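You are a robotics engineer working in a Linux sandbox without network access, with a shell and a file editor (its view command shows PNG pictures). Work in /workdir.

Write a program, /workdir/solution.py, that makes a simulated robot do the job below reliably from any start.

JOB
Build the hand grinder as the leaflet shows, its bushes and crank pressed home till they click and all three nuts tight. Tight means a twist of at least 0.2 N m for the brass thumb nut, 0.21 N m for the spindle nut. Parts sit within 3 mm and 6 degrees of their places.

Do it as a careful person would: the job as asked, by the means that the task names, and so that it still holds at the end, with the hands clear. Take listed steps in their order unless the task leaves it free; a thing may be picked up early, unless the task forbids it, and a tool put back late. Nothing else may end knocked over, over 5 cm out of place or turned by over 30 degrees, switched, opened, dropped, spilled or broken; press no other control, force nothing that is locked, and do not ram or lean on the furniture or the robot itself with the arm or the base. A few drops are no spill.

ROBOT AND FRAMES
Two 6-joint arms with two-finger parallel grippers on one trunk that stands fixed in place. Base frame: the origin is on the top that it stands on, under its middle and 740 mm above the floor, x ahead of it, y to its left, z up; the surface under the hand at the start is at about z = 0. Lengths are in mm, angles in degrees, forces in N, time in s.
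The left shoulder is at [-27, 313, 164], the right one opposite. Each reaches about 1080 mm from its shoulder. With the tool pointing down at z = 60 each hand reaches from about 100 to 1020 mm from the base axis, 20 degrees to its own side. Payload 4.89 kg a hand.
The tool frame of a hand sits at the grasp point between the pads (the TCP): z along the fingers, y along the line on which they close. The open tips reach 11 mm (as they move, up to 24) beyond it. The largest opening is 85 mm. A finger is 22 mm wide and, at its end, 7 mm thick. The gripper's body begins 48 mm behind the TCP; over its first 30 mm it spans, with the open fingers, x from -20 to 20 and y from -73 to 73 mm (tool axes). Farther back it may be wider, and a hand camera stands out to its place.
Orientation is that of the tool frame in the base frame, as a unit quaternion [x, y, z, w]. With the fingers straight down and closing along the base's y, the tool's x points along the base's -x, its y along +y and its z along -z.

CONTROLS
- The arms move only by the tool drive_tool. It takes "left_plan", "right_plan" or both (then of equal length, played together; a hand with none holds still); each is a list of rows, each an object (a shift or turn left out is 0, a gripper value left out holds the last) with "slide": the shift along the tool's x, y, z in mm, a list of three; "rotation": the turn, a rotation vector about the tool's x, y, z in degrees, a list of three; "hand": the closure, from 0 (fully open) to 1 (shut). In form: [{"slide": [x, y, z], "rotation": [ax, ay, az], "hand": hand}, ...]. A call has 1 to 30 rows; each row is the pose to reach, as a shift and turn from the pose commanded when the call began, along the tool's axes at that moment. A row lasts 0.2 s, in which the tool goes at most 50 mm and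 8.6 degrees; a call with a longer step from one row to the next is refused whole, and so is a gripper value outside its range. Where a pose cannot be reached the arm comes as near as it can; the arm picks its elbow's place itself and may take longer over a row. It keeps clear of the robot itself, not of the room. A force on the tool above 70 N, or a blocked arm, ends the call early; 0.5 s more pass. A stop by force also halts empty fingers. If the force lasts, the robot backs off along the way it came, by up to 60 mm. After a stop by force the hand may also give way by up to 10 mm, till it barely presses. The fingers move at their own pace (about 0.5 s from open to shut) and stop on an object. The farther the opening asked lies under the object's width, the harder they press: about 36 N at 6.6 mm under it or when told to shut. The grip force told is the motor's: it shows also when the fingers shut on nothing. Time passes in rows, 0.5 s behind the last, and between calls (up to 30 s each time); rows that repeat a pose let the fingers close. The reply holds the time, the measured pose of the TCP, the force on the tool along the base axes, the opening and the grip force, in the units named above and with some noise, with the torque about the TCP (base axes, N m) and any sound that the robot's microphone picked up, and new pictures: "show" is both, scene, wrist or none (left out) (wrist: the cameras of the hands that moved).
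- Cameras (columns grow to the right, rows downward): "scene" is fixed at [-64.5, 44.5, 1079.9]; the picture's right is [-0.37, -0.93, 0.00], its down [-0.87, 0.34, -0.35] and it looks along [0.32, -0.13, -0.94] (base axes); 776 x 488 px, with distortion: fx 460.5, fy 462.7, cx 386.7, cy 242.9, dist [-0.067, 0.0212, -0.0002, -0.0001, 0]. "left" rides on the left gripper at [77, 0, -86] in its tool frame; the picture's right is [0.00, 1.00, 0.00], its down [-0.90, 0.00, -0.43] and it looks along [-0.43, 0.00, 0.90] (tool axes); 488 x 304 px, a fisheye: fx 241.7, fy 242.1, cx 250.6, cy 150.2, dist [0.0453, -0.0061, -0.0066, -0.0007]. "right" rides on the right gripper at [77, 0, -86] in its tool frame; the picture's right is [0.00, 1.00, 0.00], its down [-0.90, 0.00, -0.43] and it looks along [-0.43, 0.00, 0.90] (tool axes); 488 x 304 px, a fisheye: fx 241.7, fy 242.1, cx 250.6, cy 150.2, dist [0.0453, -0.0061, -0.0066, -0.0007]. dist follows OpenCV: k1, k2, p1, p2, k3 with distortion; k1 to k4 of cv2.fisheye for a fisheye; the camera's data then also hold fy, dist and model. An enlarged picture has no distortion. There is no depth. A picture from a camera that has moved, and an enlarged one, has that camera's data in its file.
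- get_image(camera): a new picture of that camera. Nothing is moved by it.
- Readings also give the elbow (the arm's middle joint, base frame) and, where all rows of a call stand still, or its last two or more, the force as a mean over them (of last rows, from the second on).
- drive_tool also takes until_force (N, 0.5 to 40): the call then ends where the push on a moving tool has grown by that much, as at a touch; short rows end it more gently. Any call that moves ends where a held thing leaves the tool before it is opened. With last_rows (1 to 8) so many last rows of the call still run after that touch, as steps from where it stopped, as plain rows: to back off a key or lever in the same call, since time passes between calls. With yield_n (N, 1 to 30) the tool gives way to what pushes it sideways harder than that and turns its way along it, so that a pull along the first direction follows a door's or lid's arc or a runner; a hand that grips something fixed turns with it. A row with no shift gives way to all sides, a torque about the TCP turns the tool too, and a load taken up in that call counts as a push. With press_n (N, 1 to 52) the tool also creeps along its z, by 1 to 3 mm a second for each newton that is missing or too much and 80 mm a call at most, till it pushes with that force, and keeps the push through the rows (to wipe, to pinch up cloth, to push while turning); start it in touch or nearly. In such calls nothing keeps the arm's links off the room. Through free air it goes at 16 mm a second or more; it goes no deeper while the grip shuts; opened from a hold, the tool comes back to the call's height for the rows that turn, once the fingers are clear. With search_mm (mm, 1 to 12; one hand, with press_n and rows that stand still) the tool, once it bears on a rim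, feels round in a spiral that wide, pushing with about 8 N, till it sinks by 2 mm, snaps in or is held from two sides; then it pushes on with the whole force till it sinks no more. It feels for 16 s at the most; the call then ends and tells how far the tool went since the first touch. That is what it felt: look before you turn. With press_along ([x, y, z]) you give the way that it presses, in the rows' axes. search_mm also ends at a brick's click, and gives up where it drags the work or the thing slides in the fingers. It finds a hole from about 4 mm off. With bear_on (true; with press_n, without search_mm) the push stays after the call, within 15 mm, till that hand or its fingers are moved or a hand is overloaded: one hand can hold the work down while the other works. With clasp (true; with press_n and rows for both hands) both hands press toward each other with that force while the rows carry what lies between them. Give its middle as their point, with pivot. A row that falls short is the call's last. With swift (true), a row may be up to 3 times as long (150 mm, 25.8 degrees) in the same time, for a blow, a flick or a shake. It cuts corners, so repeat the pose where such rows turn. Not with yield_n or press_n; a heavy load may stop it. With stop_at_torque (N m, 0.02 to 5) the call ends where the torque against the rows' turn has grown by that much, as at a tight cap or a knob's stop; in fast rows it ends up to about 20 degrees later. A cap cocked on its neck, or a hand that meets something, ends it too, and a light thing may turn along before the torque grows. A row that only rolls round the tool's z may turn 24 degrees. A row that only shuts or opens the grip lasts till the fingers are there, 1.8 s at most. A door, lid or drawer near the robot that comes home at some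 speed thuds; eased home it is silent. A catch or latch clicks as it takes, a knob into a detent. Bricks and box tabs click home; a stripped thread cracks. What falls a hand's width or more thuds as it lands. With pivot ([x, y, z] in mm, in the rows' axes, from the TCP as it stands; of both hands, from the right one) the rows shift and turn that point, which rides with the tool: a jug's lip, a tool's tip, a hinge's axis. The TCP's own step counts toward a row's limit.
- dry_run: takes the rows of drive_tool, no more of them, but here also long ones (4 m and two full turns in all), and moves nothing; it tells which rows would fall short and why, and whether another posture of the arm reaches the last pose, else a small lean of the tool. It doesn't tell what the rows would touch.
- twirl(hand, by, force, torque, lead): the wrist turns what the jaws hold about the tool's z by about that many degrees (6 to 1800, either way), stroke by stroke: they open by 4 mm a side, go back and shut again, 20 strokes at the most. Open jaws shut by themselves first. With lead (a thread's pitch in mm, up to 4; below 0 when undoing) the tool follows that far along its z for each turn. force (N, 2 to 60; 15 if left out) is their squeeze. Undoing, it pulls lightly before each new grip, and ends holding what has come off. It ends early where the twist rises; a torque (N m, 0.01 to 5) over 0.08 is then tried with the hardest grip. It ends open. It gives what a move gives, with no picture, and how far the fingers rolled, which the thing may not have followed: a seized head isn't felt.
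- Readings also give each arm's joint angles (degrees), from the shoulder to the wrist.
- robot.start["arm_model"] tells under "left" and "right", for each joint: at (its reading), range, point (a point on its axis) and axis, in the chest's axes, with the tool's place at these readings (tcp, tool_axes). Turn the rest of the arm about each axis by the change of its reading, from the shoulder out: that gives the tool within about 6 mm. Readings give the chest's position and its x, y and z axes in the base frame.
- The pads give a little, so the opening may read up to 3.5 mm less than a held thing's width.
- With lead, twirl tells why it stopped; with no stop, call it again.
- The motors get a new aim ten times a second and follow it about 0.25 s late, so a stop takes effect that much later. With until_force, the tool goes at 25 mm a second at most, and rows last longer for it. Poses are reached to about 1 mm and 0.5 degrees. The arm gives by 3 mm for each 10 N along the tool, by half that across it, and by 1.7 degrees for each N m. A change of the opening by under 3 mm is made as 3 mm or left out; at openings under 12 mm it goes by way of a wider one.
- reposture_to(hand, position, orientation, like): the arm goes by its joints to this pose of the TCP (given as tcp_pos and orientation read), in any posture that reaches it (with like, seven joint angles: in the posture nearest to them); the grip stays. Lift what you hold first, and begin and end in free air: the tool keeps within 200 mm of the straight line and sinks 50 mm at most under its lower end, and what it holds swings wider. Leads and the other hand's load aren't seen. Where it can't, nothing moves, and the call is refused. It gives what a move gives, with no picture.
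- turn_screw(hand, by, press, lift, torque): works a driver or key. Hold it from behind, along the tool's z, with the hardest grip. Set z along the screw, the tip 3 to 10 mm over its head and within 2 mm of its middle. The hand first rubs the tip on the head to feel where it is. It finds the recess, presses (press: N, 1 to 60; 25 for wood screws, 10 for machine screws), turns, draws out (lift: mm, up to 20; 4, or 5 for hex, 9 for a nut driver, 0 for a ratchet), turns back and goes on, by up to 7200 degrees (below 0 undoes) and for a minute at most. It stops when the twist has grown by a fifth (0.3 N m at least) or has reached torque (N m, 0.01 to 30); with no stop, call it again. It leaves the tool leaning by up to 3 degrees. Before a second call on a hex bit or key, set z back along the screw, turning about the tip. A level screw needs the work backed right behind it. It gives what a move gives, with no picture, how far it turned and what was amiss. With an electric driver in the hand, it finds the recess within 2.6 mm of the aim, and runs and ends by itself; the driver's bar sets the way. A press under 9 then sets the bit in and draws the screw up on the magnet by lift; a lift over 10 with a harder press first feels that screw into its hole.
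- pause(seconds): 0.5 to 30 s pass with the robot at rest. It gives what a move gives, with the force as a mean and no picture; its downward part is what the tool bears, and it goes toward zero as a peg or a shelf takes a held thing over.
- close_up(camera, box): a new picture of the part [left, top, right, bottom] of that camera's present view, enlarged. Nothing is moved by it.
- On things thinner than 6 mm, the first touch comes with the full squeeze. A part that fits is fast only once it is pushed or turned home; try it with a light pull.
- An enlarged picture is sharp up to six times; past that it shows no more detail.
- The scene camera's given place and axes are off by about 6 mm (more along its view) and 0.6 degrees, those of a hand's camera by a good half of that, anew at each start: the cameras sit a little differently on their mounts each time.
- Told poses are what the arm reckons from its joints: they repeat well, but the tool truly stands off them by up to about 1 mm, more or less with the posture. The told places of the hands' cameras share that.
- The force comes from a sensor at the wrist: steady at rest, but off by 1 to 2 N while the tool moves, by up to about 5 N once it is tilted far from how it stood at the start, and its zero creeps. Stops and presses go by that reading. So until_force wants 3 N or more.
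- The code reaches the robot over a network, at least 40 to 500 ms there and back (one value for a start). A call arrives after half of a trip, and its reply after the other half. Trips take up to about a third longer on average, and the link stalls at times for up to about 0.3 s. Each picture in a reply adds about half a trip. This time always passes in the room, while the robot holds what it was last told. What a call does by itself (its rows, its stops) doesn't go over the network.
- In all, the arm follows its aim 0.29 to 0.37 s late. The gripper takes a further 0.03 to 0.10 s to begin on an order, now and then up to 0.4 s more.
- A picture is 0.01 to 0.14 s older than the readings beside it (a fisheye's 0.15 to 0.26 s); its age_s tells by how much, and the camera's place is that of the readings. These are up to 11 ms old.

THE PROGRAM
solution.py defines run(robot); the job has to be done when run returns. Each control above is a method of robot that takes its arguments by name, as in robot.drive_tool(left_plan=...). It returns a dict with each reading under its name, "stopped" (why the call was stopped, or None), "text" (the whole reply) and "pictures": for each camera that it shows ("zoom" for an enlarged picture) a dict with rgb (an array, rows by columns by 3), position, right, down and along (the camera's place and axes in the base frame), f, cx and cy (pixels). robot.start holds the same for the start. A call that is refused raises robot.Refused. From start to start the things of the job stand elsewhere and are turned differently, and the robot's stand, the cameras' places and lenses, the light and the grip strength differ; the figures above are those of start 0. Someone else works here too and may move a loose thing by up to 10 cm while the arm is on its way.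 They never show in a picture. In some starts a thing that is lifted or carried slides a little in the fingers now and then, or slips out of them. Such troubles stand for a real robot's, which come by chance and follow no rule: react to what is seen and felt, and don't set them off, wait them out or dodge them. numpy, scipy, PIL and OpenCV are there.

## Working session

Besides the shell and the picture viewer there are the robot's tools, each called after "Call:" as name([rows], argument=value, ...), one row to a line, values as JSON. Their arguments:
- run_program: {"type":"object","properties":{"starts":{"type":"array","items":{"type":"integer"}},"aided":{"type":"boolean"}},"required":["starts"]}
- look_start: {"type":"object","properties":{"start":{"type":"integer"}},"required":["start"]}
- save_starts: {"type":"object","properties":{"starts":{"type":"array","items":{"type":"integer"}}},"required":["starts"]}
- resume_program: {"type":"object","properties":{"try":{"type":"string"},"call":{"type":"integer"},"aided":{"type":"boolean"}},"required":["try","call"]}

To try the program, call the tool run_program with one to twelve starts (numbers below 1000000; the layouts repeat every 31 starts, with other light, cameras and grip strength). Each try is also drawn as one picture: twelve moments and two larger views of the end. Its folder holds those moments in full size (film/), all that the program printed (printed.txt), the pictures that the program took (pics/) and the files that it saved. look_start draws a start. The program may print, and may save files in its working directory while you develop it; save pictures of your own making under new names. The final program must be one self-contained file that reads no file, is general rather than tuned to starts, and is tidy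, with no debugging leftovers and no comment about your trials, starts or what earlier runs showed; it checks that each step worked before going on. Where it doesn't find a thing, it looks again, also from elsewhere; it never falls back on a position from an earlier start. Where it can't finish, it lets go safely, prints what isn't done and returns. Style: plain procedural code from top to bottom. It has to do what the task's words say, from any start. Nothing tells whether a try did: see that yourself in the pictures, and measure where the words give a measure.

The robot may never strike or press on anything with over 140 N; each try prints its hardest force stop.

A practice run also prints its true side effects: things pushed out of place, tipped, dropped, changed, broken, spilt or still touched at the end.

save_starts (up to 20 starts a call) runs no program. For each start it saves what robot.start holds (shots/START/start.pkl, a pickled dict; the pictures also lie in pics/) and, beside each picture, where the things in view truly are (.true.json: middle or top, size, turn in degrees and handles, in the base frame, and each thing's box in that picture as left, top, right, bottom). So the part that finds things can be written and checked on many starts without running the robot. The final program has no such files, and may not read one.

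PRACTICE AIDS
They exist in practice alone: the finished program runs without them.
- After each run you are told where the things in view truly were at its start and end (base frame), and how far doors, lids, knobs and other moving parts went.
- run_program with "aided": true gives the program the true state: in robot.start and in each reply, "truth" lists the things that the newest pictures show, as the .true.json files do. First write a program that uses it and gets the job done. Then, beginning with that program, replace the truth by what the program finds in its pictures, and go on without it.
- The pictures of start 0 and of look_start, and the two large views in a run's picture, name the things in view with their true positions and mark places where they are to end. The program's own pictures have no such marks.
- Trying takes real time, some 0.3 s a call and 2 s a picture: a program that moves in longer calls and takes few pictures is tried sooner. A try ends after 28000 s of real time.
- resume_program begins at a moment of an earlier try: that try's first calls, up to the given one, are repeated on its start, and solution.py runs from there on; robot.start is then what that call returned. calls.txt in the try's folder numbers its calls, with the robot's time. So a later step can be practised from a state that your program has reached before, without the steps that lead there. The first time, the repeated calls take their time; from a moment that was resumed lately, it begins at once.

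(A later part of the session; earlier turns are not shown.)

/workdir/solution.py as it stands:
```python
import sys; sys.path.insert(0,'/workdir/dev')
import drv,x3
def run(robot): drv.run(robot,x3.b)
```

View /workdir/runs/062_start245/film.png

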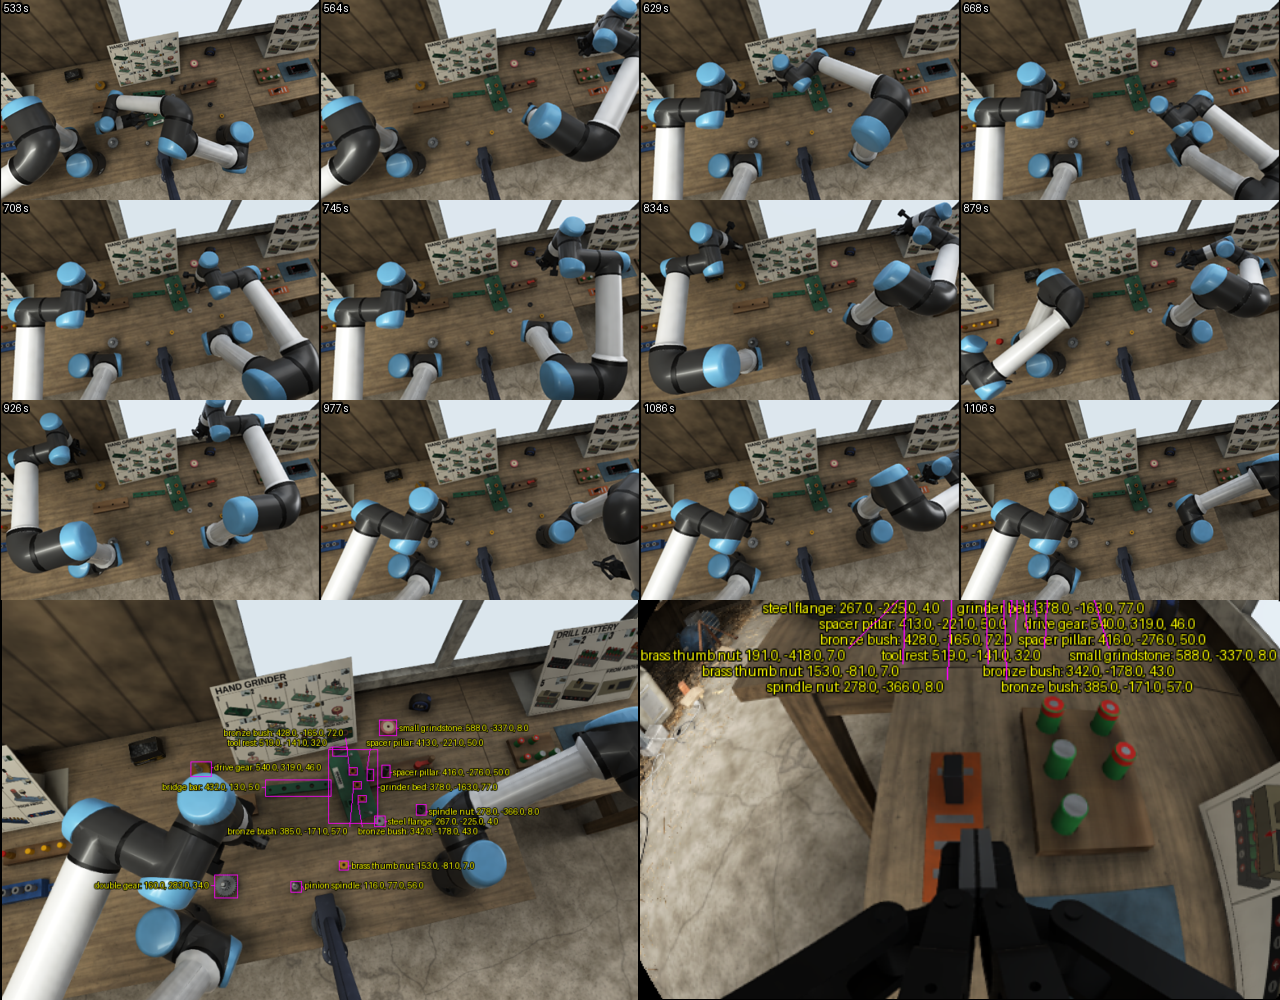

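Call:
resume_program(try="060_start245", call=314, aided=true)

```text
start 245: the program ran to its end; ended at 809 s after 145 calls; force stops 0; side effects: none; picture: runs/063_start245/film.png
truly, at the start (base frame, mm): grinder bed middle [276.0, -48.0, 49.0], turned -84.0 degrees; drive gear middle [540.0, 319.0, 46.0], turned -162.0 degrees; double gear middle [160.0, 283.0, 34.0], turned -130.0 degrees; pinion spindle middle [116.0, 77.0, 56.0], turned 111.0 degrees; spacer pillar middle [413.0, -221.0, 50.0], turned -87.0 degrees; spacer pillar middle [416.0, -276.0, 50.0], turned -87.0 degrees; bridge bar middle [432.0, 13.0, 5.0], turned -95.0 degrees; steel flange middle [385.0, -140.0, 4.0], turned -103.0 degrees; small grindstone middle [588.0, -337.0, 8.0], turned 102.0 degrees; steel flange middle [267.0, -214.0, 4.0], turned 13.0 degrees; tool rest middle [478.0, -152.0, 42.0], turned 11.0 degrees; bronze bush middle [476.0, 241.0, 11.0], turned 94.0 degrees; bronze bush middle [221.0, 109.0, 11.0], turned -32.0 degrees; bronze bush middle [265.0, 164.0, 11.0], turned -118.0 degrees; brass thumb nut middle [153.0, -81.0, 7.0], turned -19.0 degrees; brass thumb nut middle [191.0, -418.0, 7.0], turned 142.0 degrees
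truly, at the end (base frame, mm): grinder bed middle [328.0, -124.0, 51.0], turned -19.0 degrees; drive gear middle [540.0, 319.0, 46.0], turned -162.0 degrees; double gear middle [160.0, 283.0, 34.0], turned -130.0 degrees; pinion spindle middle [116.0, 77.0, 56.0], turned 111.0 degrees; spacer pillar middle [415.0, -231.0, 50.0], turned -84.0 degrees; spacer pillar middle [417.0, -286.0, 50.0], turned -88.0 degrees; bridge bar middle [436.0, 19.0, 5.0], turned -92.0 degrees; small grindstone middle [588.0, -337.0, 8.0], turned 102.0 degrees; steel flange middle [267.0, -225.0, 4.0], turned 19.0 degrees; tool rest middle [483.0, -179.0, 9.0], turned 11.0 degrees; bronze bush middle [288.0, -101.0, 29.0], turned 59.0 degrees; bronze bush middle [375.0, -131.0, 31.0], turned 26.0 degrees; bronze bush middle [332.0, -116.0, 30.0], turned -20.0 degrees; brass thumb nut middle [153.0, -81.0, 7.0], turned -19.0 degrees; brass thumb nut middle [191.0, -418.0, 7.0], turned 142.0 degrees; spindle nut middle [278.0, -366.0, 8.0], turned 93.0 degrees
(4.1,857.0,368.7 t179.9 y-65) (250.8,-18.1,121.5 t174.6 y30)
True
True
(331.7,-116.5,0.1 t0.0 y-19) (288.2,-101.7,27.1 t0.0 y-19) [('grinder bed', [328.0, -124.0, 51.0], -19.0), ('bronze bush', [287.0, -102.0, 34.0], 41.0), ('bronze bush', [375.0, -131.0, 31.0], 26.0), ('bronze bush', [331.0, -116.0, 30.0], -20.0)]
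[('grinder bed', [328.0, -124.0, 51.0], -19.0), ('bronze bush', [288.0, -101.0, 29.0], 59.0), ('bronze bush', [375.0, -131.0, 31.0], 26.0), ('bronze bush', [332.0, -116.0, 30.0], -20.0)] [('grinder bed', [328.0, -124.0, 51.0], -19.0), ('bronze bush', [288.0, -101.0, 29.0], 59.0), ('bronze bush', [375.0, -131.0, 31.0], 26.0), ('bronze bush', [332.0, -116.0, 30.0], -20.0)] 145
todo 15 robot 808s real 189s cpu 28s pics 35
```

```bash
cd /workdir; grep -v " measure(2views" runs/063_start245/log.txt | head -60 | cut -c1-220
```

```text
[3 577s] drive_tool right {} p=[363.2, -187.1, 252.0] F=[-0.7, 0.7, -1.1] T=[-0.11, -0.09, -0.01] gap=0.0 ['heard: thud', 'stopped in row 17 (right hand): the held thing left the tool; the commanded pose is now the measu
[25 614s] calibrate(left bridge(431.7,11.6,-0.0 t0.0 y-95)s0.87) -> True [ 2.3  3.4 -5.2] [0.21 0.03 0.14] (435.6,18.7,-0.0 t0.0 y-92)   !1 travels failed, first r(365.1,-363.0,368.0 t180.0 y165)
[47 650s] calibrate(right bridge(435.6,18.7,-0.0 t0.0 y-92)s0.87) -> True [-2.8  1.1  2.4] [-0.09  0.17  0.13] (435.7,18.6,-0.0 t0.0 y-92)  
[47 650s] check_bed() 
[50 653s]  measure(1views bed(284.4,-46.5,0.0 t0.0 y-84)s0.91 0 [6]) -> 0.18 (284.5,-46.4,0.0 t0.0 y-84)  
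[50 653s]  measure(1views bed(284.4,-46.5,0.0 t0.0 y-84)s0.91 14 [6]) -> 0.19 (287.0,-45.4,-0.1 t0.0 y-84)  
[53 656s]  measure(1views bed(284.4,-46.5,0.0 t0.0 y-84)s0.91 0 [6]) -> 0.19 (284.2,-46.4,-0.0 t0.0 y-84)  
[53 656s]  measure(1views bed(284.4,-46.5,0.0 t0.0 y-84)s0.91 14 [6]) -> 0.22 (279.2,-59.5,0.1 t0.0 y-84)  
[58 665s]  measure(1views bed(284.4,-46.5,0.0 t0.0 y-84)s0.91 0 [6]) -> 0.20 (284.4,-45.9,-0.0 t0.0 y-84)  
[58 665s]  measure(1views bed(284.4,-46.5,0.0 t0.0 y-84)s0.91 14 [6]) -> 0.23 (279.3,-57.7,0.0 t0.0 y-84)  
[61 669s]  measure(1views bed(284.4,-46.5,0.0 t0.0 y-84)s0.91 0 [6]) -> 0.19 (284.4,-46.2,0.0 t0.0 y-84)  
[61 669s]  measure(1views bed(284.4,-46.5,0.0 t0.0 y-84)s0.91 14 [6]) -> 0.20 (281.8,-54.2,-0.0 t0.0 y-84)  
[61 669s]  seek_bed() 
[73 692s]   watch(81pts 380) -> 3views   
[73 692s]   find_bed(3views) -> bed(332.9,-116.8,0.0 t0.0 y-18)s0.71   
[73 692s]   measure(3views bed(332.9,-116.8,0.0 t0.0 y-18)s0.91 6 [6]) -> 0.53 (331.7,-116.5,0.1 t0.0 y-19)  
[73 692s]  seek_bed -> None bed(331.7,-116.5,0.1 t0.0 y-19)s0.91  
[73 692s] check_bed -> None bed(331.7,-116.5,0.1 t0.0 y-19)s0.91 cpu3 
[74 692s] mount(bush [-46 0 15]) 
[74 692s]  inspect(bush(331.7,-116.5,15.1 t0.0 y-19)s1.00) 
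[81 706s]   confirm(2views bush(331.7,-116.5,15.1 t0.0 y-19)s1.00) -> True bush(330.6,-114.8,14.2 t0.0 y-19)s-0.02 true[331.0, -116.0, 30.0] tilt1 yaw-20.0 z[18.0, 41.0]  
[81 706s]  inspect -> bush(330.6,-114.8,14.2 t0.0 y-19)s-0.02   
[81 706s]  seat_under(bush(330.6,-114.8,14.2 t0.0 y-19)s-0.02 [0 0 15] 4) -> (0.0,0.0,15.0 t0.0 y0)   
[81 706s]  inspect(bush(375.3,-131.3,15.1 t0.0 y-19)s1.00) 
[87 716s]   confirm(2views bush(375.3,-131.3,15.1 t0.0 y-19)s1.00) -> False bush(374.6,-130.3,21.9 t0.0 y-0)s-0.02 true[375.0, -131.0, 31.0] tilt1 yaw26.0 z[19.0, 42.0]  
[87 716s]   take_stock(2views [375, -131, 26] 34.40) -> []   
[87 716s]   restock([375, -131, 26] 130) 
[97 732s]    watch(63pts 285.00) -> 3views   
[97 732s]    take_stock(3views [375, -131, 26] 150 []) -> [tool rest(476.0,-139.1,4.4 t84.0 y10)s0.57 flange(266.2,-227.5,-0.0 t0.0 y-5)s0.53]   
[97 732s]   restock -> [tool rest(476.0,-139.1,4.4 t84.0 y10)s0.57 flange(266.2,-227.5,-0.0 t0.0 y-5)s0.53]  cpu3 
[97 732s]  inspect -> None  cpu5 
[97 732s]  inspect(bush(288.2,-101.7,27.1 t0.0 y-19)s1.00) 
[103 742s]   confirm(2views bush(288.2,-101.7,27.1 t0.0 y-19)s1.00) -> True bush(288.7,-100.8,23.2 t10.7 y144)s0.81 true[287.0, -102.0, 34.0] tilt11 yaw41.0 z[21.0, 47.0]  
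[103 742s]  inspect -> bush(288.7,-100.8,23.2 t10.7 y144)s0.81   
[103 742s]  plan_move(bush(288.7,-100.8,23.2 t10.7 y144)s0.81 [24] 26 []) -> plan[right c82 w22.6 b24 pitch12 tool(287.6,-104.9,64.1 t174.0 y-169)]  cpu9 
[109 760s]   measure(1views bush(288.7,-100.8,23.2 t10.7 y144)s0.81 3 [6]) -> 0.90 (288.4,-100.6,23.2 t10.7 y144)  
[112 767s]  take(bush(288.7,-100.8,23.2 t10.7 y144)s0.81 plan[right c82 w22.6 b24 pitch12 tool(287.6,-104.9,64.1 t174.0 y-169)]) -> True gap 22.8  
[113 769s]  insert(right [-46 0 15] 24) 
[116 772s]   measure(1views bed(331.7,-116.5,0.0 t0.0 y-19)s0.91 0 [6]) -> 0.69 (332.1,-116.5,0.0 t0.0 y-19)  
[118 772s]   refit_load(right) -> True moved [ 0.2  0.6 -0.2] turned [ 0.1 -0.5  0.3] gap 22.8 (288.1,-100.9,40.8 t0.6 y161) true[288.0, -101.0, 51.0] tilt2 yaw58.0 z[40.0, 63.0]  
[120 776s]    drive_tool right {'until_force': 8} p=[293.1, -98.5, 70.4] F=[-1.3, 1.1, -1.4] T=[-0.19, -0.18, 0.05] gap=22.8 ["stopped in row 3 (right hand): the force on the tool changed by as much as was asked; the com
[120 776s]   sink(right (293.4,-99.3,54.7 t167.8 y-152) 8) -> 15.73   
[124 780s]   measure(1views bed(332.1,-116.5,0.0 t0.0 y-19)s0.91 0 [6]) -> 0.68 (331.9,-116.5,0.1 t0.0 y-19)  
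[127 784s]    measure(1views bed(331.9,-116.5,0.0 t0.0 y-19)s0.91 0 [6]) -> 0.78 (331.7,-116.6,0.1 t0.0 y-19)  
[129 788s]   look_from_side(right) -> 1views   
[131 788s]   refit_load(right 1views) -> True moved [0.1 0.1 0.7] turned [0.1 1.4 0.3] gap 22.8 (287.9,-101.0,40.8 t1.3 y161) true[288.0, -101.0, 52.0] tilt3 yaw59.0 z[40.0, 63.0]  
[134 794s]    drive_tool right {'until_force': 8} p=[292.1, -99.2, 59.2] F=[-1.9, 1.0, 0.0] T=[-0.17, -0.18, 0.05] gap=22.8 ["stopped in row 5 (right hand): the force on the tool changed by as much as was asked; the comm
[134 794s]   sink(right (292.7,-99.8,55.5 t169.2 y-152) 8) -> 3.74   
[134 794s]  insert -> (-46.0,0.0,15.0 t0.0 y180)   
[137 797s]    measure(1views bed(331.9,-116.5,0.0 t0.0 y-19)s0.91 0 [6]) -> 0.64 (332.3,-116.5,0.0 t0.0 y-19)  
[137 797s]    measure(1views bush(288.7,-101.8,18.4 t0.0 y161)s0.81 0 [6]) -> 0.83 (288.4,-101.5,18.8 t0.2 y161)  
[137 797s]    measure(1views bush(288.7,-101.8,19.0 t0.0 y161)s0.81 0 [6]) -> 0.85 (288.4,-101.5,18.9 t0.2 y161)  
[137 797s]    measure(1views bush(288.7,-101.8,26.0 t0.0 y161)s0.81 0 [6]) -> 0.85 (288.2,-101.6,20.2 t0.3 y161)  
[138 797s]   height_over(right bush(287.9,-101.1,18.8 t0.2 y162)s0.81 (-46.0,0.0,15.0 t0.0 y180)) -> 5.12 true[288.0, -101.0, 30.0] tilt1 yaw59.0 z[18.0, 41.0]  
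[138 797s]  press_home(bush(288.2,-101.6,20.2 t0.3 y161)s0.81 (-46.0,0.0,15.0 t0.0 y180)) 
[142 806s]   drive_tool right {'press_n': 35} p=[288.5, -101.2, 63.2] F=[-10.3, -5.5, 37.6] T=[-0.25, -0.13, 0.02] gap=0.0 ['heard: snap'] 
[143 808s]  press_home -> True   
[143 808s] mount -> None  cpu21 
```

```bash
cd /workdir; cat src/*.py > tmp/solution_v5.py; cp tmp/solution_v5.py solution.py; python -c "import ast;ast.parse(open('solution.py').read());print('ok')"; awk 'length>120' solution.py
```

```text
ok
```

Call:
run_program(starts=[218,219,220,221,222,223,224,225,226,227,228,229], aided=false)

```text
start 218: the program ran to its end; ended at 2173 s after 953 calls; force stops 0; side effects: none; picture: runs/064_start218/film.png
truly, at the start (base frame, mm): grinder bed middle [168.0, -128.0, 49.0], turned 19.0 degrees; drive gear middle [231.0, 67.0, 46.0], turned -4.0 degrees; double gear middle [324.0, 101.0, 34.0], turned -78.0 degrees; pinion spindle middle [234.0, -248.0, 56.0], turned -130.0 degrees; spacer pillar middle [448.0, -298.0, 50.0], turned -90.0 degrees; spacer pillar middle [448.0, -353.0, 50.0], turned -90.0 degrees; bridge bar middle [420.0, -150.0, 5.0], turned -90.0 degrees; steel flange middle [353.0, -104.0, 4.0], turned 52.0 degrees; small grindstone middle [270.0, -457.0, 8.0], turned -4.0 degrees; steel flange middle [327.0, -345.0, 4.0], turned 63.0 degrees; tool rest middle [263.0, -632.0, 42.0], turned -115.0 degrees; bronze bush middle [202.0, -8.0, 11.0], turned 133.0 degrees; bronze bush middle [286.0, 231.0, 11.0], turned -69.0 degrees; bronze bush middle [488.0, 200.0, 11.0], turned 138.0 degrees; brass thumb nut middle [542.0, -413.0, 7.0], turned 25.0 degrees; brass thumb nut middle [341.0, -427.0, 7.0], turned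 163.0 degrees
truly, at the end (base frame, mm): grinder bed middle [167.0, -128.0, 49.0], turned 19.0 degrees; drive gear middle [121.0, -135.0, 66.0], turned -27.0 degrees; double gear middle [165.0, -119.0, 54.0], turned 180.0 degrees; pinion spindle middle [208.0, -105.0, 76.0], turned 164.0 degrees; spacer pillar middle [77.0, -150.0, 43.0], turned -41.0 degrees; spacer pillar middle [252.0, -90.0, 43.0], turned -41.0 degrees; bridge bar middle [165.0, -120.0, 76.0], turned -161.0 degrees; steel flange middle [208.0, -105.0, 87.0], turned -58.0 degrees; small grindstone middle [208.0, -105.0, 99.0], turned -40.0 degrees; steel flange middle [208.0, -105.0, 111.0], turned 26.0 degrees; tool rest middle [222.0, -147.0, 57.0], turned 19.0 degrees; bronze bush middle [208.0, -105.0, 27.0], turned 107.0 degrees; bronze bush middle [164.0, -120.0, 27.0], turned -125.0 degrees; bronze bush middle [121.0, -135.0, 27.0], turned 37.0 degrees; brass thumb nut middle [77.0, -149.0, 88.0], turned 103.0 degrees; brass thumb nut middle [252.0, -90.0, 88.0], turned -179.0 degrees
The grinder is built.

start 219: the program ran to its end; ended at 1762 s after 790 calls; force stops 0; side effects: none; picture: runs/064_start219/film.png
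truly, at the start (base frame, mm): grinder bed middle [312.0, -564.0, 49.0], turned -87.0 degrees; drive gear middle [393.0, -376.0, 46.0], turned 65.0 degrees; double gear middle [188.0, -303.0, 34.0], turned -67.0 degrees; pinion spindle middle [214.0, -588.0, 56.0], turned 91.0 degrees; spacer pillar middle [435.0, -747.0, 50.0], turned -89.0 degrees; spacer pillar middle [436.0, -802.0, 50.0], turned -89.0 degrees; bridge bar middle [442.0, -596.0, 5.0], turned 112.0 degrees; steel flange middle [342.0, -723.0, 4.0], turned -161.0 degrees; small grindstone middle [314.0, -890.0, 8.0], turned -178.0 degrees; steel flange middle [130.0, -661.0, 4.0], turned -29.0 degrees; tool rest middle [327.0, -1045.0, 42.0], turned -123.0 degrees; bronze bush middle [453.0, -282.0, 11.0], turned 79.0 degrees; bronze bush middle [134.0, -142.0, 11.0], turned 121.0 degrees; bronze bush middle [135.0, -542.0, 11.0], turned 66.0 degrees; brass thumb nut middle [246.0, -719.0, 7.0], turned -97.0 degrees; brass thumb nut middle [310.0, -808.0, 7.0], turned 63.0 degrees
truly, at the end (base frame, mm): grinder bed middle [311.0, -564.0, 49.0], turned -87.0 degrees; drive gear middle [318.0, -517.0, 66.0], turned -36.0 degrees; double gear middle [321.0, -563.0, 54.0], turned 7.0 degrees; pinion spindle middle [323.0, -609.0, 76.0], turned -73.0 degrees; spacer pillar middle [325.0, -655.0, 43.0], turned -102.0 degrees; spacer pillar middle [315.0, -471.0, 43.0], turned -71.0 degrees; bridge bar middle [320.0, -564.0, 76.0], turned 93.0 degrees; steel flange middle [323.0, -610.0, 87.0], turned -8.0 degrees; small grindstone middle [322.0, -609.0, 99.0], turned 36.0 degrees; steel flange middle [322.0, -610.0, 111.0], turned 116.0 degrees; tool rest middle [279.0, -611.0, 57.0], turned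 -87.0 degrees; bronze bush middle [320.0, -563.0, 27.0], turned 22.0 degrees; bronze bush middle [318.0, -517.0, 27.0], turned 20.0 degrees; bronze bush middle [323.0, -609.0, 27.0], turned 39.0 degrees; brass thumb nut middle [325.0, -655.0, 88.0], turned -98.0 degrees; brass thumb nut middle [315.0, -471.0, 88.0], turned 64.0 degrees
The double gear isn't in its place yet.
The bridge has slipped out of the fingers.
The bridge isn't in its place yet.
The flange has slipped out of the fingers.
The flange isn't in its place yet.
The grinder is built.

start 220: the program ran to its end; ended at 2066 s after 888 calls; force stops 0; side effects: none; picture: runs/064_start220/film.png
truly, at the start (base frame, mm): grinder bed middle [287.0, -31.0, 49.0], turned 70.0 degrees; drive gear middle [352.0, 363.0, 46.0], turned 75.0 degrees; double gear middle [90.0, 204.0, 34.0], turned 27.0 degrees; pinion spindle middle [208.0, 165.0, 56.0], turned 167.0 degrees; spacer pillar middle [465.0, -233.0, 50.0], turned -93.0 degrees; spacer pillar middle [462.0, -288.0, 50.0], turned -93.0 degrees; bridge bar middle [456.0, -70.0, 5.0], turned -86.0 degrees; steel flange middle [349.0, -210.0, 4.0], turned 46.0 degrees; small grindstone middle [341.0, -385.0, 8.0], turned -3.0 degrees; steel flange middle [247.0, -313.0, 4.0], turned 72.0 degrees; tool rest middle [420.0, -517.0, 42.0], turned -168.0 degrees; bronze bush middle [547.0, 224.0, 11.0], turned -51.0 degrees; bronze bush middle [187.0, 294.0, 11.0], turned 169.0 degrees; bronze bush middle [134.0, 46.0, 11.0], turned 98.0 degrees; brass thumb nut middle [92.0, -31.0, 7.0], turned -119.0 degrees; brass thumb nut middle [275.0, -237.0, 7.0], turned 67.0 degrees
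truly, at the end (base frame, mm): grinder bed middle [286.0, -31.0, 49.0], turned 69.0 degrees; drive gear middle [262.0, -71.0, 66.0], turned 175.0 degrees; double gear middle [278.0, -28.0, 54.0], turned -40.0 degrees; pinion spindle middle [294.0, 15.0, 76.0], turned 138.0 degrees; spacer pillar middle [310.0, 58.0, 43.0], turned -54.0 degrees; spacer pillar middle [245.0, -114.0, 43.0], turned -55.0 degrees; bridge bar middle [278.0, -28.0, 76.0], turned -111.0 degrees; steel flange middle [294.0, 15.0, 87.0], turned 123.0 degrees; small grindstone middle [294.0, 15.0, 99.0], turned 85.0 degrees; steel flange middle [294.0, 15.0, 111.0], turned 115.0 degrees; tool rest middle [335.0, -1.0, 57.0], turned -111.0 degrees; bronze bush middle [278.0, -28.0, 27.0], turned -101.0 degrees; brass thumb nut middle [310.0, 58.0, 88.0], turned 148.0 degrees; brass thumb nut middle [246.0, -114.0, 88.0], turned 60.0 degrees; spindle nut middle [294.0, 15.0, 122.0], turned 80.0 degrees; hand crank middle [255.0, -89.0, 126.0], turned 69.0 degrees
The bush has slipped out of the fingers.
The bush isn't in its place yet.
The thumb nut has slipped out of the fingers.
The thumb nut isn't in its place yet.
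The grinder is built.

start 221: the program ran to its end; ended at 2022 s after 808 calls; force stops 0; side effects: none; picture: runs/064_start221/film.png
truly, at the start (base frame, mm): grinder bed middle [205.0, -48.0, 49.0], turned 78.0 degrees; drive gear middle [163.0, 214.0, 46.0], turned 107.0 degrees; double gear middle [521.0, 187.0, 34.0], turned 11.0 degrees; pinion spindle middle [323.0, -90.0, 56.0], turned 98.0 degrees; spacer pillar middle [439.0, -375.0, 50.0], turned -90.0 degrees; spacer pillar middle [439.0, -430.0, 50.0], turned -90.0 degrees; bridge bar middle [460.0, -196.0, 5.0], turned 93.0 degrees; steel flange middle [356.0, -318.0, 4.0], turned -113.0 degrees; small grindstone middle [274.0, -560.0, 8.0], turned 142.0 degrees; steel flange middle [258.0, -240.0, 4.0], turned -29.0 degrees; tool rest middle [529.0, -535.0, 42.0], turned 176.0 degrees; bronze bush middle [316.0, 10.0, 11.0], turned 53.0 degrees; bronze bush middle [317.0, 161.0, 11.0], turned 6.0 degrees; bronze bush middle [174.0, 125.0, 11.0], turned -136.0 degrees; brass thumb nut middle [109.0, -274.0, 7.0], turned 71.0 degrees; brass thumb nut middle [589.0, -465.0, 7.0], turned 149.0 degrees
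truly, at the end (base frame, mm): grinder bed middle [204.0, -48.0, 49.0], turned 78.0 degrees; drive gear middle [186.0, -91.0, 66.0], turned 1.0 degrees; double gear middle [195.0, -46.0, 54.0], turned -49.0 degrees; pinion spindle middle [205.0, -1.0, 76.0], turned -125.0 degrees; spacer pillar middle [215.0, 44.0, 43.0], turned 63.0 degrees; spacer pillar middle [176.0, -136.0, 43.0], turned -27.0 degrees; bridge bar middle [196.0, -46.0, 76.0], turned 78.0 degrees; steel flange middle [205.0, 0.0, 111.0], turned 53.0 degrees; small grindstone middle [205.0, 0.0, 99.0], turned -7.0 degrees; steel flange middle [205.0, -1.0, 87.0], turned 32.0 degrees; tool rest middle [248.0, -10.0, 57.0], turned -102.0 degrees; bronze bush middle [205.0, -1.0, 27.0], turned 12.0 degrees; bronze bush middle [186.0, -91.0, 27.0], turned -37.0 degrees; bronze bush middle [195.0, -46.0, 27.0], turned -147.0 degrees; brass thumb nut middle [214.0, 44.0, 88.0], turned 55.0 degrees; brass thumb nut middle [176.0, -136.0, 88.0], turned 62.0 degrees
The double gear has slipped out of the fingers.
The double gear isn't in its place yet.
The pillar has slipped out of the fingers.
The pillar isn't in its place yet.
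The thumb nut has slipped out of the fingers.
The thumb nut isn't in its place yet.
The grinder is built.

start 222: the program ran to its end; ended at 2288 s after 897 calls; force stops 0; side effects: none; picture: runs/064_start222/film.png
truly, at the start (base frame, mm): grinder bed middle [174.0, 181.0, 49.0], turned -27.0 degrees; drive gear middle [133.0, 537.0, 46.0], turned -112.0 degrees; double gear middle [319.0, 614.0, 34.0], turned -162.0 degrees; pinion spindle middle [496.0, 311.0, 12.0], turned -69.0 degrees; spacer pillar middle [376.0, -18.0, 50.0], turned -72.0 degrees; spacer pillar middle [394.0, -70.0, 50.0], turned -72.0 degrees; bridge bar middle [423.0, 177.0, 5.0], turned -98.0 degrees; steel flange middle [129.0, -248.0, 4.0], turned -107.0 degrees; steel flange middle [543.0, -194.0, 4.0], turned -118.0 degrees; tool rest middle [172.0, 15.0, 42.0], turned 143.0 degrees; bronze bush middle [266.0, 347.0, 11.0], turned 30.0 degrees; bronze bush middle [295.0, 493.0, 11.0], turned -112.0 degrees; bronze bush middle [362.0, 133.0, 11.0], turned 38.0 degrees; brass thumb nut middle [266.0, -51.0, 7.0], turned -97.0 degrees; brass thumb nut middle [364.0, -302.0, 7.0], turned 137.0 degrees; spindle nut middle [250.0, 31.0, 8.0], turned 132.0 degrees
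truly, at the end (base frame, mm): grinder bed middle [179.0, 152.0, 49.0], turned -20.0 degrees; drive gear middle [138.0, 177.0, 66.0], turned 38.0 degrees; double gear middle [182.0, 161.0, 54.0], turned -147.0 degrees; pinion spindle middle [225.0, 145.0, 76.0], turned -169.0 degrees; spacer pillar middle [268.0, 130.0, 43.0], turned -31.0 degrees; spacer pillar middle [95.0, 192.0, 43.0], turned -16.0 degrees; bridge bar middle [182.0, 161.0, 76.0], turned -20.0 degrees; small grindstone middle [225.0, 146.0, 99.0], turned -49.0 degrees; steel flange middle [225.0, 145.0, 111.0], turned 57.0 degrees; tool rest middle [210.0, 104.0, 57.0], turned 161.0 degrees; bronze bush middle [182.0, 161.0, 27.0], turned 5.0 degrees; bronze bush middle [139.0, 176.0, 27.0], turned 157.0 degrees; bronze bush middle [225.0, 145.0, 27.0], turned 18.0 degrees; brass thumb nut middle [269.0, 130.0, 88.0], turned -146.0 degrees; brass thumb nut middle [95.0, 192.0, 88.0], turned 174.0 degrees; spindle nut middle [225.0, 145.0, 122.0], turned -171.0 degrees
The pinion isn't in its place yet.
The grinder is built.

start 223: the program ran to its end; ended at 2262 s after 1135 calls; force stops 0; side effects: none; picture: runs/064_start223/film.png
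truly, at the start (base frame, mm): grinder bed middle [317.0, 73.0, 49.0], turned -83.0 degrees; drive gear middle [547.0, 347.0, 46.0], turned 144.0 degrees; double gear middle [337.0, 446.0, 31.0], turned -143.0 degrees; pinion spindle middle [214.0, -35.0, 56.0], turned 151.0 degrees; spacer pillar middle [430.0, -170.0, 50.0], turned -90.0 degrees; spacer pillar middle [430.0, -225.0, 50.0], turned -90.0 degrees; bridge bar middle [429.0, 70.0, 5.0], turned -91.0 degrees; steel flange middle [198.0, 162.0, 4.0], turned -143.0 degrees; small grindstone middle [201.0, -105.0, 8.0], turned 91.0 degrees; steel flange middle [577.0, -217.0, 4.0], turned -111.0 degrees; tool rest middle [320.0, -368.0, 42.0], turned 149.0 degrees; bronze bush middle [178.0, 245.0, 11.0], turned -117.0 degrees; bronze bush middle [236.0, 250.0, 11.0], turned -97.0 degrees; bronze bush middle [280.0, 317.0, 11.0], turned 83.0 degrees; brass thumb nut middle [217.0, -232.0, 7.0], turned -110.0 degrees; spindle nut middle [331.0, -232.0, 8.0], turned -171.0 degrees
truly, at the end (base frame, mm): grinder bed middle [315.0, 73.0, 49.0], turned -82.0 degrees; drive gear middle [318.0, 120.0, 66.0], turned -45.0 degrees; double gear middle [325.0, 74.0, 54.0], turned 44.0 degrees; pinion spindle middle [331.0, 29.0, 76.0], turned -91.0 degrees; spacer pillar middle [337.0, -17.0, 43.0], turned -68.0 degrees; spacer pillar middle [312.0, 165.0, 43.0], turned -53.0 degrees; bridge bar middle [324.0, 74.0, 76.0], turned -82.0 degrees; steel flange middle [330.0, 29.0, 87.0], turned -74.0 degrees; small grindstone middle [330.0, 29.0, 99.0], turned -110.0 degrees; steel flange middle [330.0, 29.0, 111.0], turned -42.0 degrees; tool rest middle [287.0, 23.0, 57.0], turned 98.0 degrees; bronze bush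 middle [331.0, 29.0, 27.0], turned -76.0 degrees; bronze bush middle [318.0, 120.0, 27.0], turned 61.0 degrees; brass thumb nut middle [337.0, -17.0, 88.0], turned -117.0 degrees; brass thumb nut middle [312.0, 165.0, 88.0], turned -121.0 degrees; spindle nut middle [331.0, 29.0, 122.0], turned -76.0 degrees
The bridge has slipped out of the fingers.
The bridge isn't in its place yet.
The thumb nut has slipped out of the fingers.
The thumb nut isn't in its place yet.
The spindle nut has slipped out of the fingers.
The spindle nut isn't in its place yet.
The grinder is built.

start 224: the program ran to its end; ended at 2534 s after 1065 calls; force stops 0; side effects: none; picture: runs/064_start224/film.png
truly, at the start (base frame, mm): grinder bed middle [246.0, 105.0, 49.0], turned -89.0 degrees; drive gear middle [198.0, 534.0, 46.0], turned 159.0 degrees; double gear middle [389.0, 388.0, 40.0], turned -77.0 degrees; pinion spindle middle [222.0, 300.0, 56.0], turned 36.0 degrees; spacer pillar middle [374.0, -155.0, 50.0], turned -102.0 degrees; spacer pillar middle [362.0, -209.0, 50.0], turned -102.0 degrees; bridge bar middle [382.0, 133.0, 5.0], turned -113.0 degrees; steel flange middle [175.0, -129.0, 4.0], turned 151.0 degrees; small grindstone middle [246.0, -76.0, 8.0], turned 9.0 degrees; steel flange middle [179.0, -231.0, 4.0], turned -79.0 degrees; tool rest middle [455.0, -261.0, 42.0], turned 149.0 degrees; bronze bush middle [273.0, 389.0, 11.0], turned 9.0 degrees; bronze bush middle [23.0, 243.0, 11.0], turned -34.0 degrees; bronze bush middle [292.0, 294.0, 11.0], turned 146.0 degrees; brass thumb nut middle [375.0, -24.0, 7.0], turned 114.0 degrees; brass thumb nut middle [74.0, 120.0, 7.0], turned -132.0 degrees
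truly, at the end (base frame, mm): grinder bed middle [246.0, 105.0, 49.0], turned -89.0 degrees; drive gear middle [254.0, 151.0, 66.0], turned 167.0 degrees; double gear middle [255.0, 105.0, 54.0], turned -129.0 degrees; pinion spindle middle [255.0, 59.0, 76.0], turned -155.0 degrees; spacer pillar middle [254.0, 197.0, 43.0], turned -102.0 degrees; spacer pillar middle [256.0, 13.0, 43.0], turned -73.0 degrees; bridge bar middle [255.0, 105.0, 76.0], turned -89.0 degrees; steel flange middle [255.0, 59.0, 87.0], turned 77.0 degrees; small grindstone middle [255.0, 59.0, 99.0], turned -92.0 degrees; steel flange middle [255.0, 59.0, 111.0], turned -165.0 degrees; tool rest middle [211.0, 58.0, 57.0], turned 91.0 degrees; bronze bush middle [255.0, 105.0, 27.0], turned -30.0 degrees; bronze bush middle [255.0, 59.0, 27.0], turned 86.0 degrees; brass thumb nut middle [256.0, 13.0, 88.0], turned 102.0 degrees; brass thumb nut middle [253.0, 197.0, 88.0], turned -70.0 degrees; spindle nut middle [255.0, 59.0, 122.0], turned 86.0 degrees
The pinion isn't in its place yet.
The grinder is built.

start 225: the program ran to its end; ended at 1946 s after 734 calls; force stops 0; side effects: none; picture: runs/064_start225/film.png
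truly, at the start (base frame, mm): grinder bed middle [257.0, -15.0, 49.0], turned -13.0 degrees; drive gear middle [539.0, 339.0, 46.0], turned -54.0 degrees; double gear middle [291.0, 293.0, 34.0], turned 83.0 degrees; pinion spindle middle [308.0, 190.0, 56.0], turned 35.0 degrees; spacer pillar middle [378.0, -168.0, 50.0], turned -92.0 degrees; spacer pillar middle [375.0, -223.0, 50.0], turned -92.0 degrees; bridge bar middle [442.0, 44.0, 5.0], turned -82.0 degrees; steel flange middle [132.0, 154.0, 4.0], turned 174.0 degrees; small grindstone middle [268.0, -399.0, 8.0], turned 34.0 degrees; steel flange middle [493.0, -321.0, 4.0], turned -144.0 degrees; tool rest middle [128.0, -125.0, 42.0], turned 179.0 degrees; bronze bush middle [152.0, 97.0, 11.0], turned 18.0 degrees; bronze bush middle [162.0, 274.0, 11.0], turned -35.0 degrees; bronze bush middle [316.0, 425.0, 11.0], turned -24.0 degrees; brass thumb nut middle [227.0, 93.0, 7.0], turned -117.0 degrees; brass thumb nut middle [72.0, -162.0, 7.0], turned 72.0 degrees
truly, at the end (base frame, mm): grinder bed middle [256.0, -16.0, 49.0], turned -13.0 degrees; drive gear middle [213.0, 3.0, 66.0], turned 138.0 degrees; double gear middle [258.0, -6.0, 54.0], turned 85.0 degrees; pinion spindle middle [303.0, -17.0, 76.0], turned -86.0 degrees; spacer pillar middle [348.0, -27.0, 43.0], turned -75.0 degrees; spacer pillar middle [169.0, 14.0, 43.0], turned -45.0 degrees; bridge bar middle [259.0, -7.0, 76.0], turned -12.0 degrees; small grindstone middle [303.0, -17.0, 99.0], turned -77.0 degrees; steel flange middle [303.0, -17.0, 111.0], turned 135.0 degrees; tool rest middle [293.0, -60.0, 57.0], turned 167.0 degrees; bronze bush middle [258.0, -7.0, 27.0], turned -62.0 degrees; bronze bush middle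 [213.0, 3.0, 27.0], turned -82.0 degrees; brass thumb nut middle [348.0, -27.0, 88.0], turned -118.0 degrees; brass thumb nut middle [168.0, 13.0, 88.0], turned -43.0 degrees; spindle nut middle [303.0, -17.0, 122.0], turned 50.0 degrees; hand crank middle [195.0, 8.0, 126.0], turned -15.0 degrees
The thumb nut isn't in its place yet.
The grinder is built.

start 226: the program ran to its end; ended at 1974 s after 795 calls; force stops 0; side effects: none; picture: runs/064_start226/film.png
truly, at the start (base frame, mm): grinder bed middle [282.0, -39.0, 49.0], turned -96.0 degrees; drive gear middle [151.0, 198.0, 46.0], turned -94.0 degrees; double gear middle [289.0, 392.0, 34.0], turned 170.0 degrees; pinion spindle middle [365.0, 461.0, 56.0], turned -93.0 degrees; spacer pillar middle [430.0, -170.0, 50.0], turned -91.0 degrees; spacer pillar middle [429.0, -225.0, 50.0], turned -91.0 degrees; bridge bar middle [393.0, 28.0, 5.0], turned 85.0 degrees; steel flange middle [251.0, -370.0, 4.0], turned 158.0 degrees; small grindstone middle [293.0, -474.0, 8.0], turned -140.0 degrees; steel flange middle [224.0, -232.0, 4.0], turned 84.0 degrees; tool rest middle [259.0, -301.0, 42.0], turned 177.0 degrees; bronze bush middle [258.0, 280.0, 11.0], turned -51.0 degrees; bronze bush middle [253.0, 213.0, 11.0], turned -40.0 degrees; bronze bush middle [284.0, 151.0, 11.0], turned -94.0 degrees; brass thumb nut middle [175.0, 70.0, 7.0], turned -73.0 degrees; brass thumb nut middle [622.0, -272.0, 7.0], turned 114.0 degrees
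truly, at the end (base frame, mm): grinder bed middle [282.0, -38.0, 49.0], turned -96.0 degrees; drive gear middle [295.0, 7.0, 66.0], turned 77.0 degrees; double gear middle [291.0, -40.0, 54.0], turned 4.0 degrees; pinion spindle middle [286.0, -85.0, 76.0], turned 161.0 degrees; spacer pillar middle [281.0, -131.0, 43.0], turned -113.0 degrees; spacer pillar middle [300.0, 52.0, 43.0], turned -53.0 degrees; bridge bar middle [291.0, -39.0, 76.0], turned 84.0 degrees; steel flange middle [286.0, -85.0, 111.0], turned 49.0 degrees; small grindstone middle [286.0, -85.0, 99.0], turned -55.0 degrees; steel flange middle [286.0, -85.0, 87.0], turned 35.0 degrees; tool rest middle [242.0, -80.0, 57.0], turned -96.0 degrees; bronze bush middle [295.0, 6.0, 27.0], turned -70.0 degrees; bronze bush middle [291.0, -39.0, 27.0], turned -46.0 degrees; bronze bush middle [286.0, -85.0, 27.0], turned -115.0 degrees; brass thumb nut middle [281.0, -131.0, 88.0], turned -110.0 degrees; brass thumb nut middle [300.0, 52.0, 88.0], turned 126.0 degrees
The flange isn't in its place yet.
The flange isn't in its place yet.
The grinder is built.

start 227: the program ran to its end; ended at 1743 s after 744 calls; force stops 0; side effects: none; picture: runs/064_start227/film.png
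truly, at the start (base frame, mm): grinder bed middle [251.0, -68.0, 49.0], turned -88.0 degrees; drive gear middle [431.0, 332.0, 46.0], turned 179.0 degrees; double gear middle [123.0, 241.0, 34.0], turned 93.0 degrees; pinion spindle middle [258.0, 97.0, 56.0], turned 87.0 degrees; spacer pillar middle [364.0, -219.0, 50.0], turned -93.0 degrees; spacer pillar middle [361.0, -274.0, 50.0], turned -93.0 degrees; bridge bar middle [352.0, -69.0, 5.0], turned -88.0 degrees; steel flange middle [426.0, -62.0, 4.0], turned 163.0 degrees; small grindstone middle [283.0, -493.0, 8.0], turned -87.0 degrees; steel flange middle [155.0, -146.0, 4.0], turned -127.0 degrees; tool rest middle [226.0, -222.0, 42.0], turned -143.0 degrees; bronze bush middle [79.0, -46.0, 11.0], turned 133.0 degrees; bronze bush middle [136.0, 129.0, 11.0], turned -93.0 degrees; bronze bush middle [211.0, 78.0, 11.0], turned -176.0 degrees; brass thumb nut middle [441.0, -294.0, 7.0], turned 6.0 degrees; brass thumb nut middle [77.0, -203.0, 7.0], turned -55.0 degrees
truly, at the end (base frame, mm): grinder bed middle [251.0, -68.0, 49.0], turned -88.0 degrees; drive gear middle [258.0, -22.0, 66.0], turned 3.0 degrees; double gear middle [260.0, -68.0, 54.0], turned -35.0 degrees; pinion spindle middle [261.0, -114.0, 76.0], turned -58.0 degrees; spacer pillar middle [256.0, 24.0, 43.0], turned -120.0 degrees; spacer pillar middle [264.0, -160.0, 43.0], turned -46.0 degrees; bridge bar middle [260.0, -68.0, 76.0], turned -88.0 degrees; steel flange middle [261.0, -114.0, 111.0], turned 48.0 degrees; small grindstone middle [261.0, -114.0, 99.0], turned -128.0 degrees; steel flange middle [261.0, -114.0, 87.0], turned -153.0 degrees; tool rest middle [217.0, -116.0, 57.0], turned -88.0 degrees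; bronze bush middle [260.0, -68.0, 27.0], turned 103.0 degrees; brass thumb nut middle [256.0, 24.0, 88.0], turned 22.0 degrees; brass thumb nut middle [263.0, -160.0, 88.0], turned -70.0 degrees; spindle nut middle [261.0, -114.0, 122.0], turned 76.0 degrees; hand crank middle [258.0, -3.0, 126.0], turned -89.0 degrees
The bush isn't in its place yet.
The grinder is built.

start 228: the program ran to its end; ended at 2003 s after 793 calls; force stops 0; side effects: none; picture: runs/064_start228/film.png
truly, at the start (base frame, mm): grinder bed middle [187.0, 93.0, 49.0], turned -86.0 degrees; drive gear middle [218.0, 419.0, 46.0], turned -123.0 degrees; double gear middle [519.0, 334.0, 34.0], turned 172.0 degrees; pinion spindle middle [307.0, 242.0, 56.0], turned 105.0 degrees; spacer pillar middle [446.0, -146.0, 50.0], turned -87.0 degrees; spacer pillar middle [449.0, -201.0, 50.0], turned -87.0 degrees; bridge bar middle [458.0, 74.0, 5.0], turned -81.0 degrees; steel flange middle [532.0, -212.0, 4.0], turned 61.0 degrees; small grindstone middle [351.0, -275.0, 8.0], turned 146.0 degrees; steel flange middle [648.0, -269.0, 4.0], turned 10.0 degrees; tool rest middle [289.0, -390.0, 42.0], turned 152.0 degrees; bronze bush middle [542.0, 462.0, 11.0], turned 67.0 degrees; bronze bush middle [229.0, 325.0, 11.0], turned 77.0 degrees; bronze bush middle [309.0, 359.0, 11.0], turned 18.0 degrees; brass thumb nut middle [187.0, -92.0, 7.0], turned 149.0 degrees; brass thumb nut middle [293.0, 102.0, 7.0], turned -46.0 degrees
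truly, at the end (base frame, mm): grinder bed middle [186.0, 93.0, 49.0], turned -87.0 degrees; drive gear middle [192.0, 139.0, 66.0], turned -43.0 degrees; double gear middle [195.0, 93.0, 54.0], turned 128.0 degrees; pinion spindle middle [197.0, 47.0, 76.0], turned -117.0 degrees; spacer pillar middle [189.0, 185.0, 43.0], turned -52.0 degrees; spacer pillar middle [200.0, 1.0, 43.0], turned -41.0 degrees; bridge bar middle [195.0, 93.0, 76.0], turned -86.0 degrees; steel flange middle [197.0, 47.0, 87.0], turned 3.0 degrees; small grindstone middle [197.0, 47.0, 99.0], turned 87.0 degrees; steel flange middle [197.0, 47.0, 111.0], turned -50.0 degrees; tool rest middle [154.0, 45.0, 57.0], turned -87.0 degrees; bronze bush middle [192.0, 139.0, 27.0], turned 10.0 degrees; bronze bush middle [198.0, 47.0, 27.0], turned 21.0 degrees; bronze bush middle [195.0, 93.0, 27.0], turned -37.0 degrees; brass thumb nut middle [189.0, 185.0, 88.0], turned 137.0 degrees; brass thumb nut middle [200.0, 1.0, 88.0], turned -86.0 degrees
The grinder is built.

start 229: the program ran to its end; ended at 2055 s after 912 calls; force stops 0; side effects: none; picture: runs/064_start229/film.png
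truly, at the start (base frame, mm): grinder bed middle [290.0, 29.0, 49.0], turned 91.0 degrees; drive gear middle [356.0, 532.0, 46.0], turned 150.0 degrees; double gear middle [555.0, 402.0, 34.0], turned 173.0 degrees; pinion spindle middle [309.0, 234.0, 56.0], turned -105.0 degrees; spacer pillar middle [423.0, -126.0, 50.0], turned -89.0 degrees; spacer pillar middle [424.0, -181.0, 50.0], turned -89.0 degrees; bridge bar middle [398.0, 37.0, 5.0], turned -94.0 degrees; steel flange middle [170.0, -84.0, 4.0], turned -139.0 degrees; small grindstone middle [49.0, -163.0, 8.0], turned 101.0 degrees; steel flange middle [238.0, -270.0, 4.0], turned 58.0 degrees; tool rest middle [593.0, -326.0, 42.0], turned -47.0 degrees; bronze bush middle [231.0, 412.0, 11.0], turned 52.0 degrees; bronze bush middle [78.0, 249.0, 11.0], turned -88.0 degrees; bronze bush middle [148.0, 135.0, 11.0], turned -137.0 degrees; brass thumb nut middle [484.0, 47.0, 7.0], turned -20.0 degrees; brass thumb nut middle [141.0, 82.0, 7.0], turned 151.0 degrees
truly, at the end (base frame, mm): grinder bed middle [289.0, 30.0, 49.0], turned 91.0 degrees; drive gear middle [281.0, -17.0, 66.0], turned -19.0 degrees; double gear middle [280.0, 30.0, 54.0], turned -142.0 degrees; pinion spindle middle [279.0, 75.0, 76.0], turned -22.0 degrees; spacer pillar middle [279.0, 121.0, 43.0], turned -58.0 degrees; spacer pillar middle [281.0, -63.0, 43.0], turned -60.0 degrees; bridge bar middle [280.0, 29.0, 76.0], turned -89.0 degrees; steel flange middle [279.0, 75.0, 87.0], turned 33.0 degrees; small grindstone middle [279.0, 75.0, 99.0], turned -116.0 degrees; steel flange middle [279.0, 75.0, 111.0], turned -144.0 degrees; tool rest middle [324.0, 76.0, 57.0], turned -89.0 degrees; bronze bush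 middle [281.0, -17.0, 27.0], turned 16.0 degrees; brass thumb nut middle [282.0, -63.0, 88.0], turned -82.0 degrees; brass thumb nut middle [279.0, 121.0, 88.0], turned 133.0 degrees; spindle nut middle [279.0, 75.0, 122.0], turned -178.0 degrees; hand crank middle [282.0, -36.0, 126.0], turned 93.0 degrees
The bush isn't in its place yet.
The bush has slipped out of the fingers.
The bush isn't in its place yet.
The spindle nut has slipped out of the fingers.
The spindle nut isn't in its place yet.
The crank isn't in its place yet.
The grinder is built.
```

```bash
cd /workdir; cat dev/ends.py; python dev/ends.py $(cd runs; ls -d 064_*); grep -il "lean\|crack\|hardest" runs/064_*/printed.txt runs/064_*/calls.txt; grep -c slipped runs/064_*/printed.txt
```

```text
import sys,cv2,numpy as np,glob
ims=[]
for r in sys.argv[1:]:
    im=cv2.imread(f'/workdir/runs/{r}/film.png')[600:,:640]
    m=(im[...,0]>200)&(im[...,2]>200)&(im[...,1]<90); ys,xs=np.nonzero(m)
    cx,cy=(int(np.median(xs)),int(np.median(ys))) if len(xs) else (320,200)
    last=cv2.imread(sorted(glob.glob(f'/workdir/runs/{r}/pics/*_zoom.png'),key=lambda p:int(p.split('/')[-1].split('_')[0]))[-1])
    last=cv2.resize((255*(last/255.)**0.75).astype(np.uint8),(320,320),interpolation=cv2.INTER_AREA)
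    cv2.putText(last,r[-8:],(4,18),0,0.6,(0,255,255),2); ims.append(last)
while len(ims)%4: ims.append(ims[0]*0)
cv2.imwrite('/workdir/tmp/a.png',np.vstack([np.hstack(ims[i:i+4]) for i in range(0,len(ims),4)]))
runs/064_start218/printed.txt:0
runs/064_start219/printed.txt:2
runs/064_start220/printed.txt:2
runs/064_start221/printed.txt:3
runs/064_start222/printed.txt:0
runs/064_start223/printed.txt:3
runs/064_start224/printed.txt:0
runs/064_start225/printed.txt:0
runs/064_start226/printed.txt:0
runs/064_start227/printed.txt:0
runs/064_start228/printed.txt:0
runs/064_start229/printed.txt:2
```

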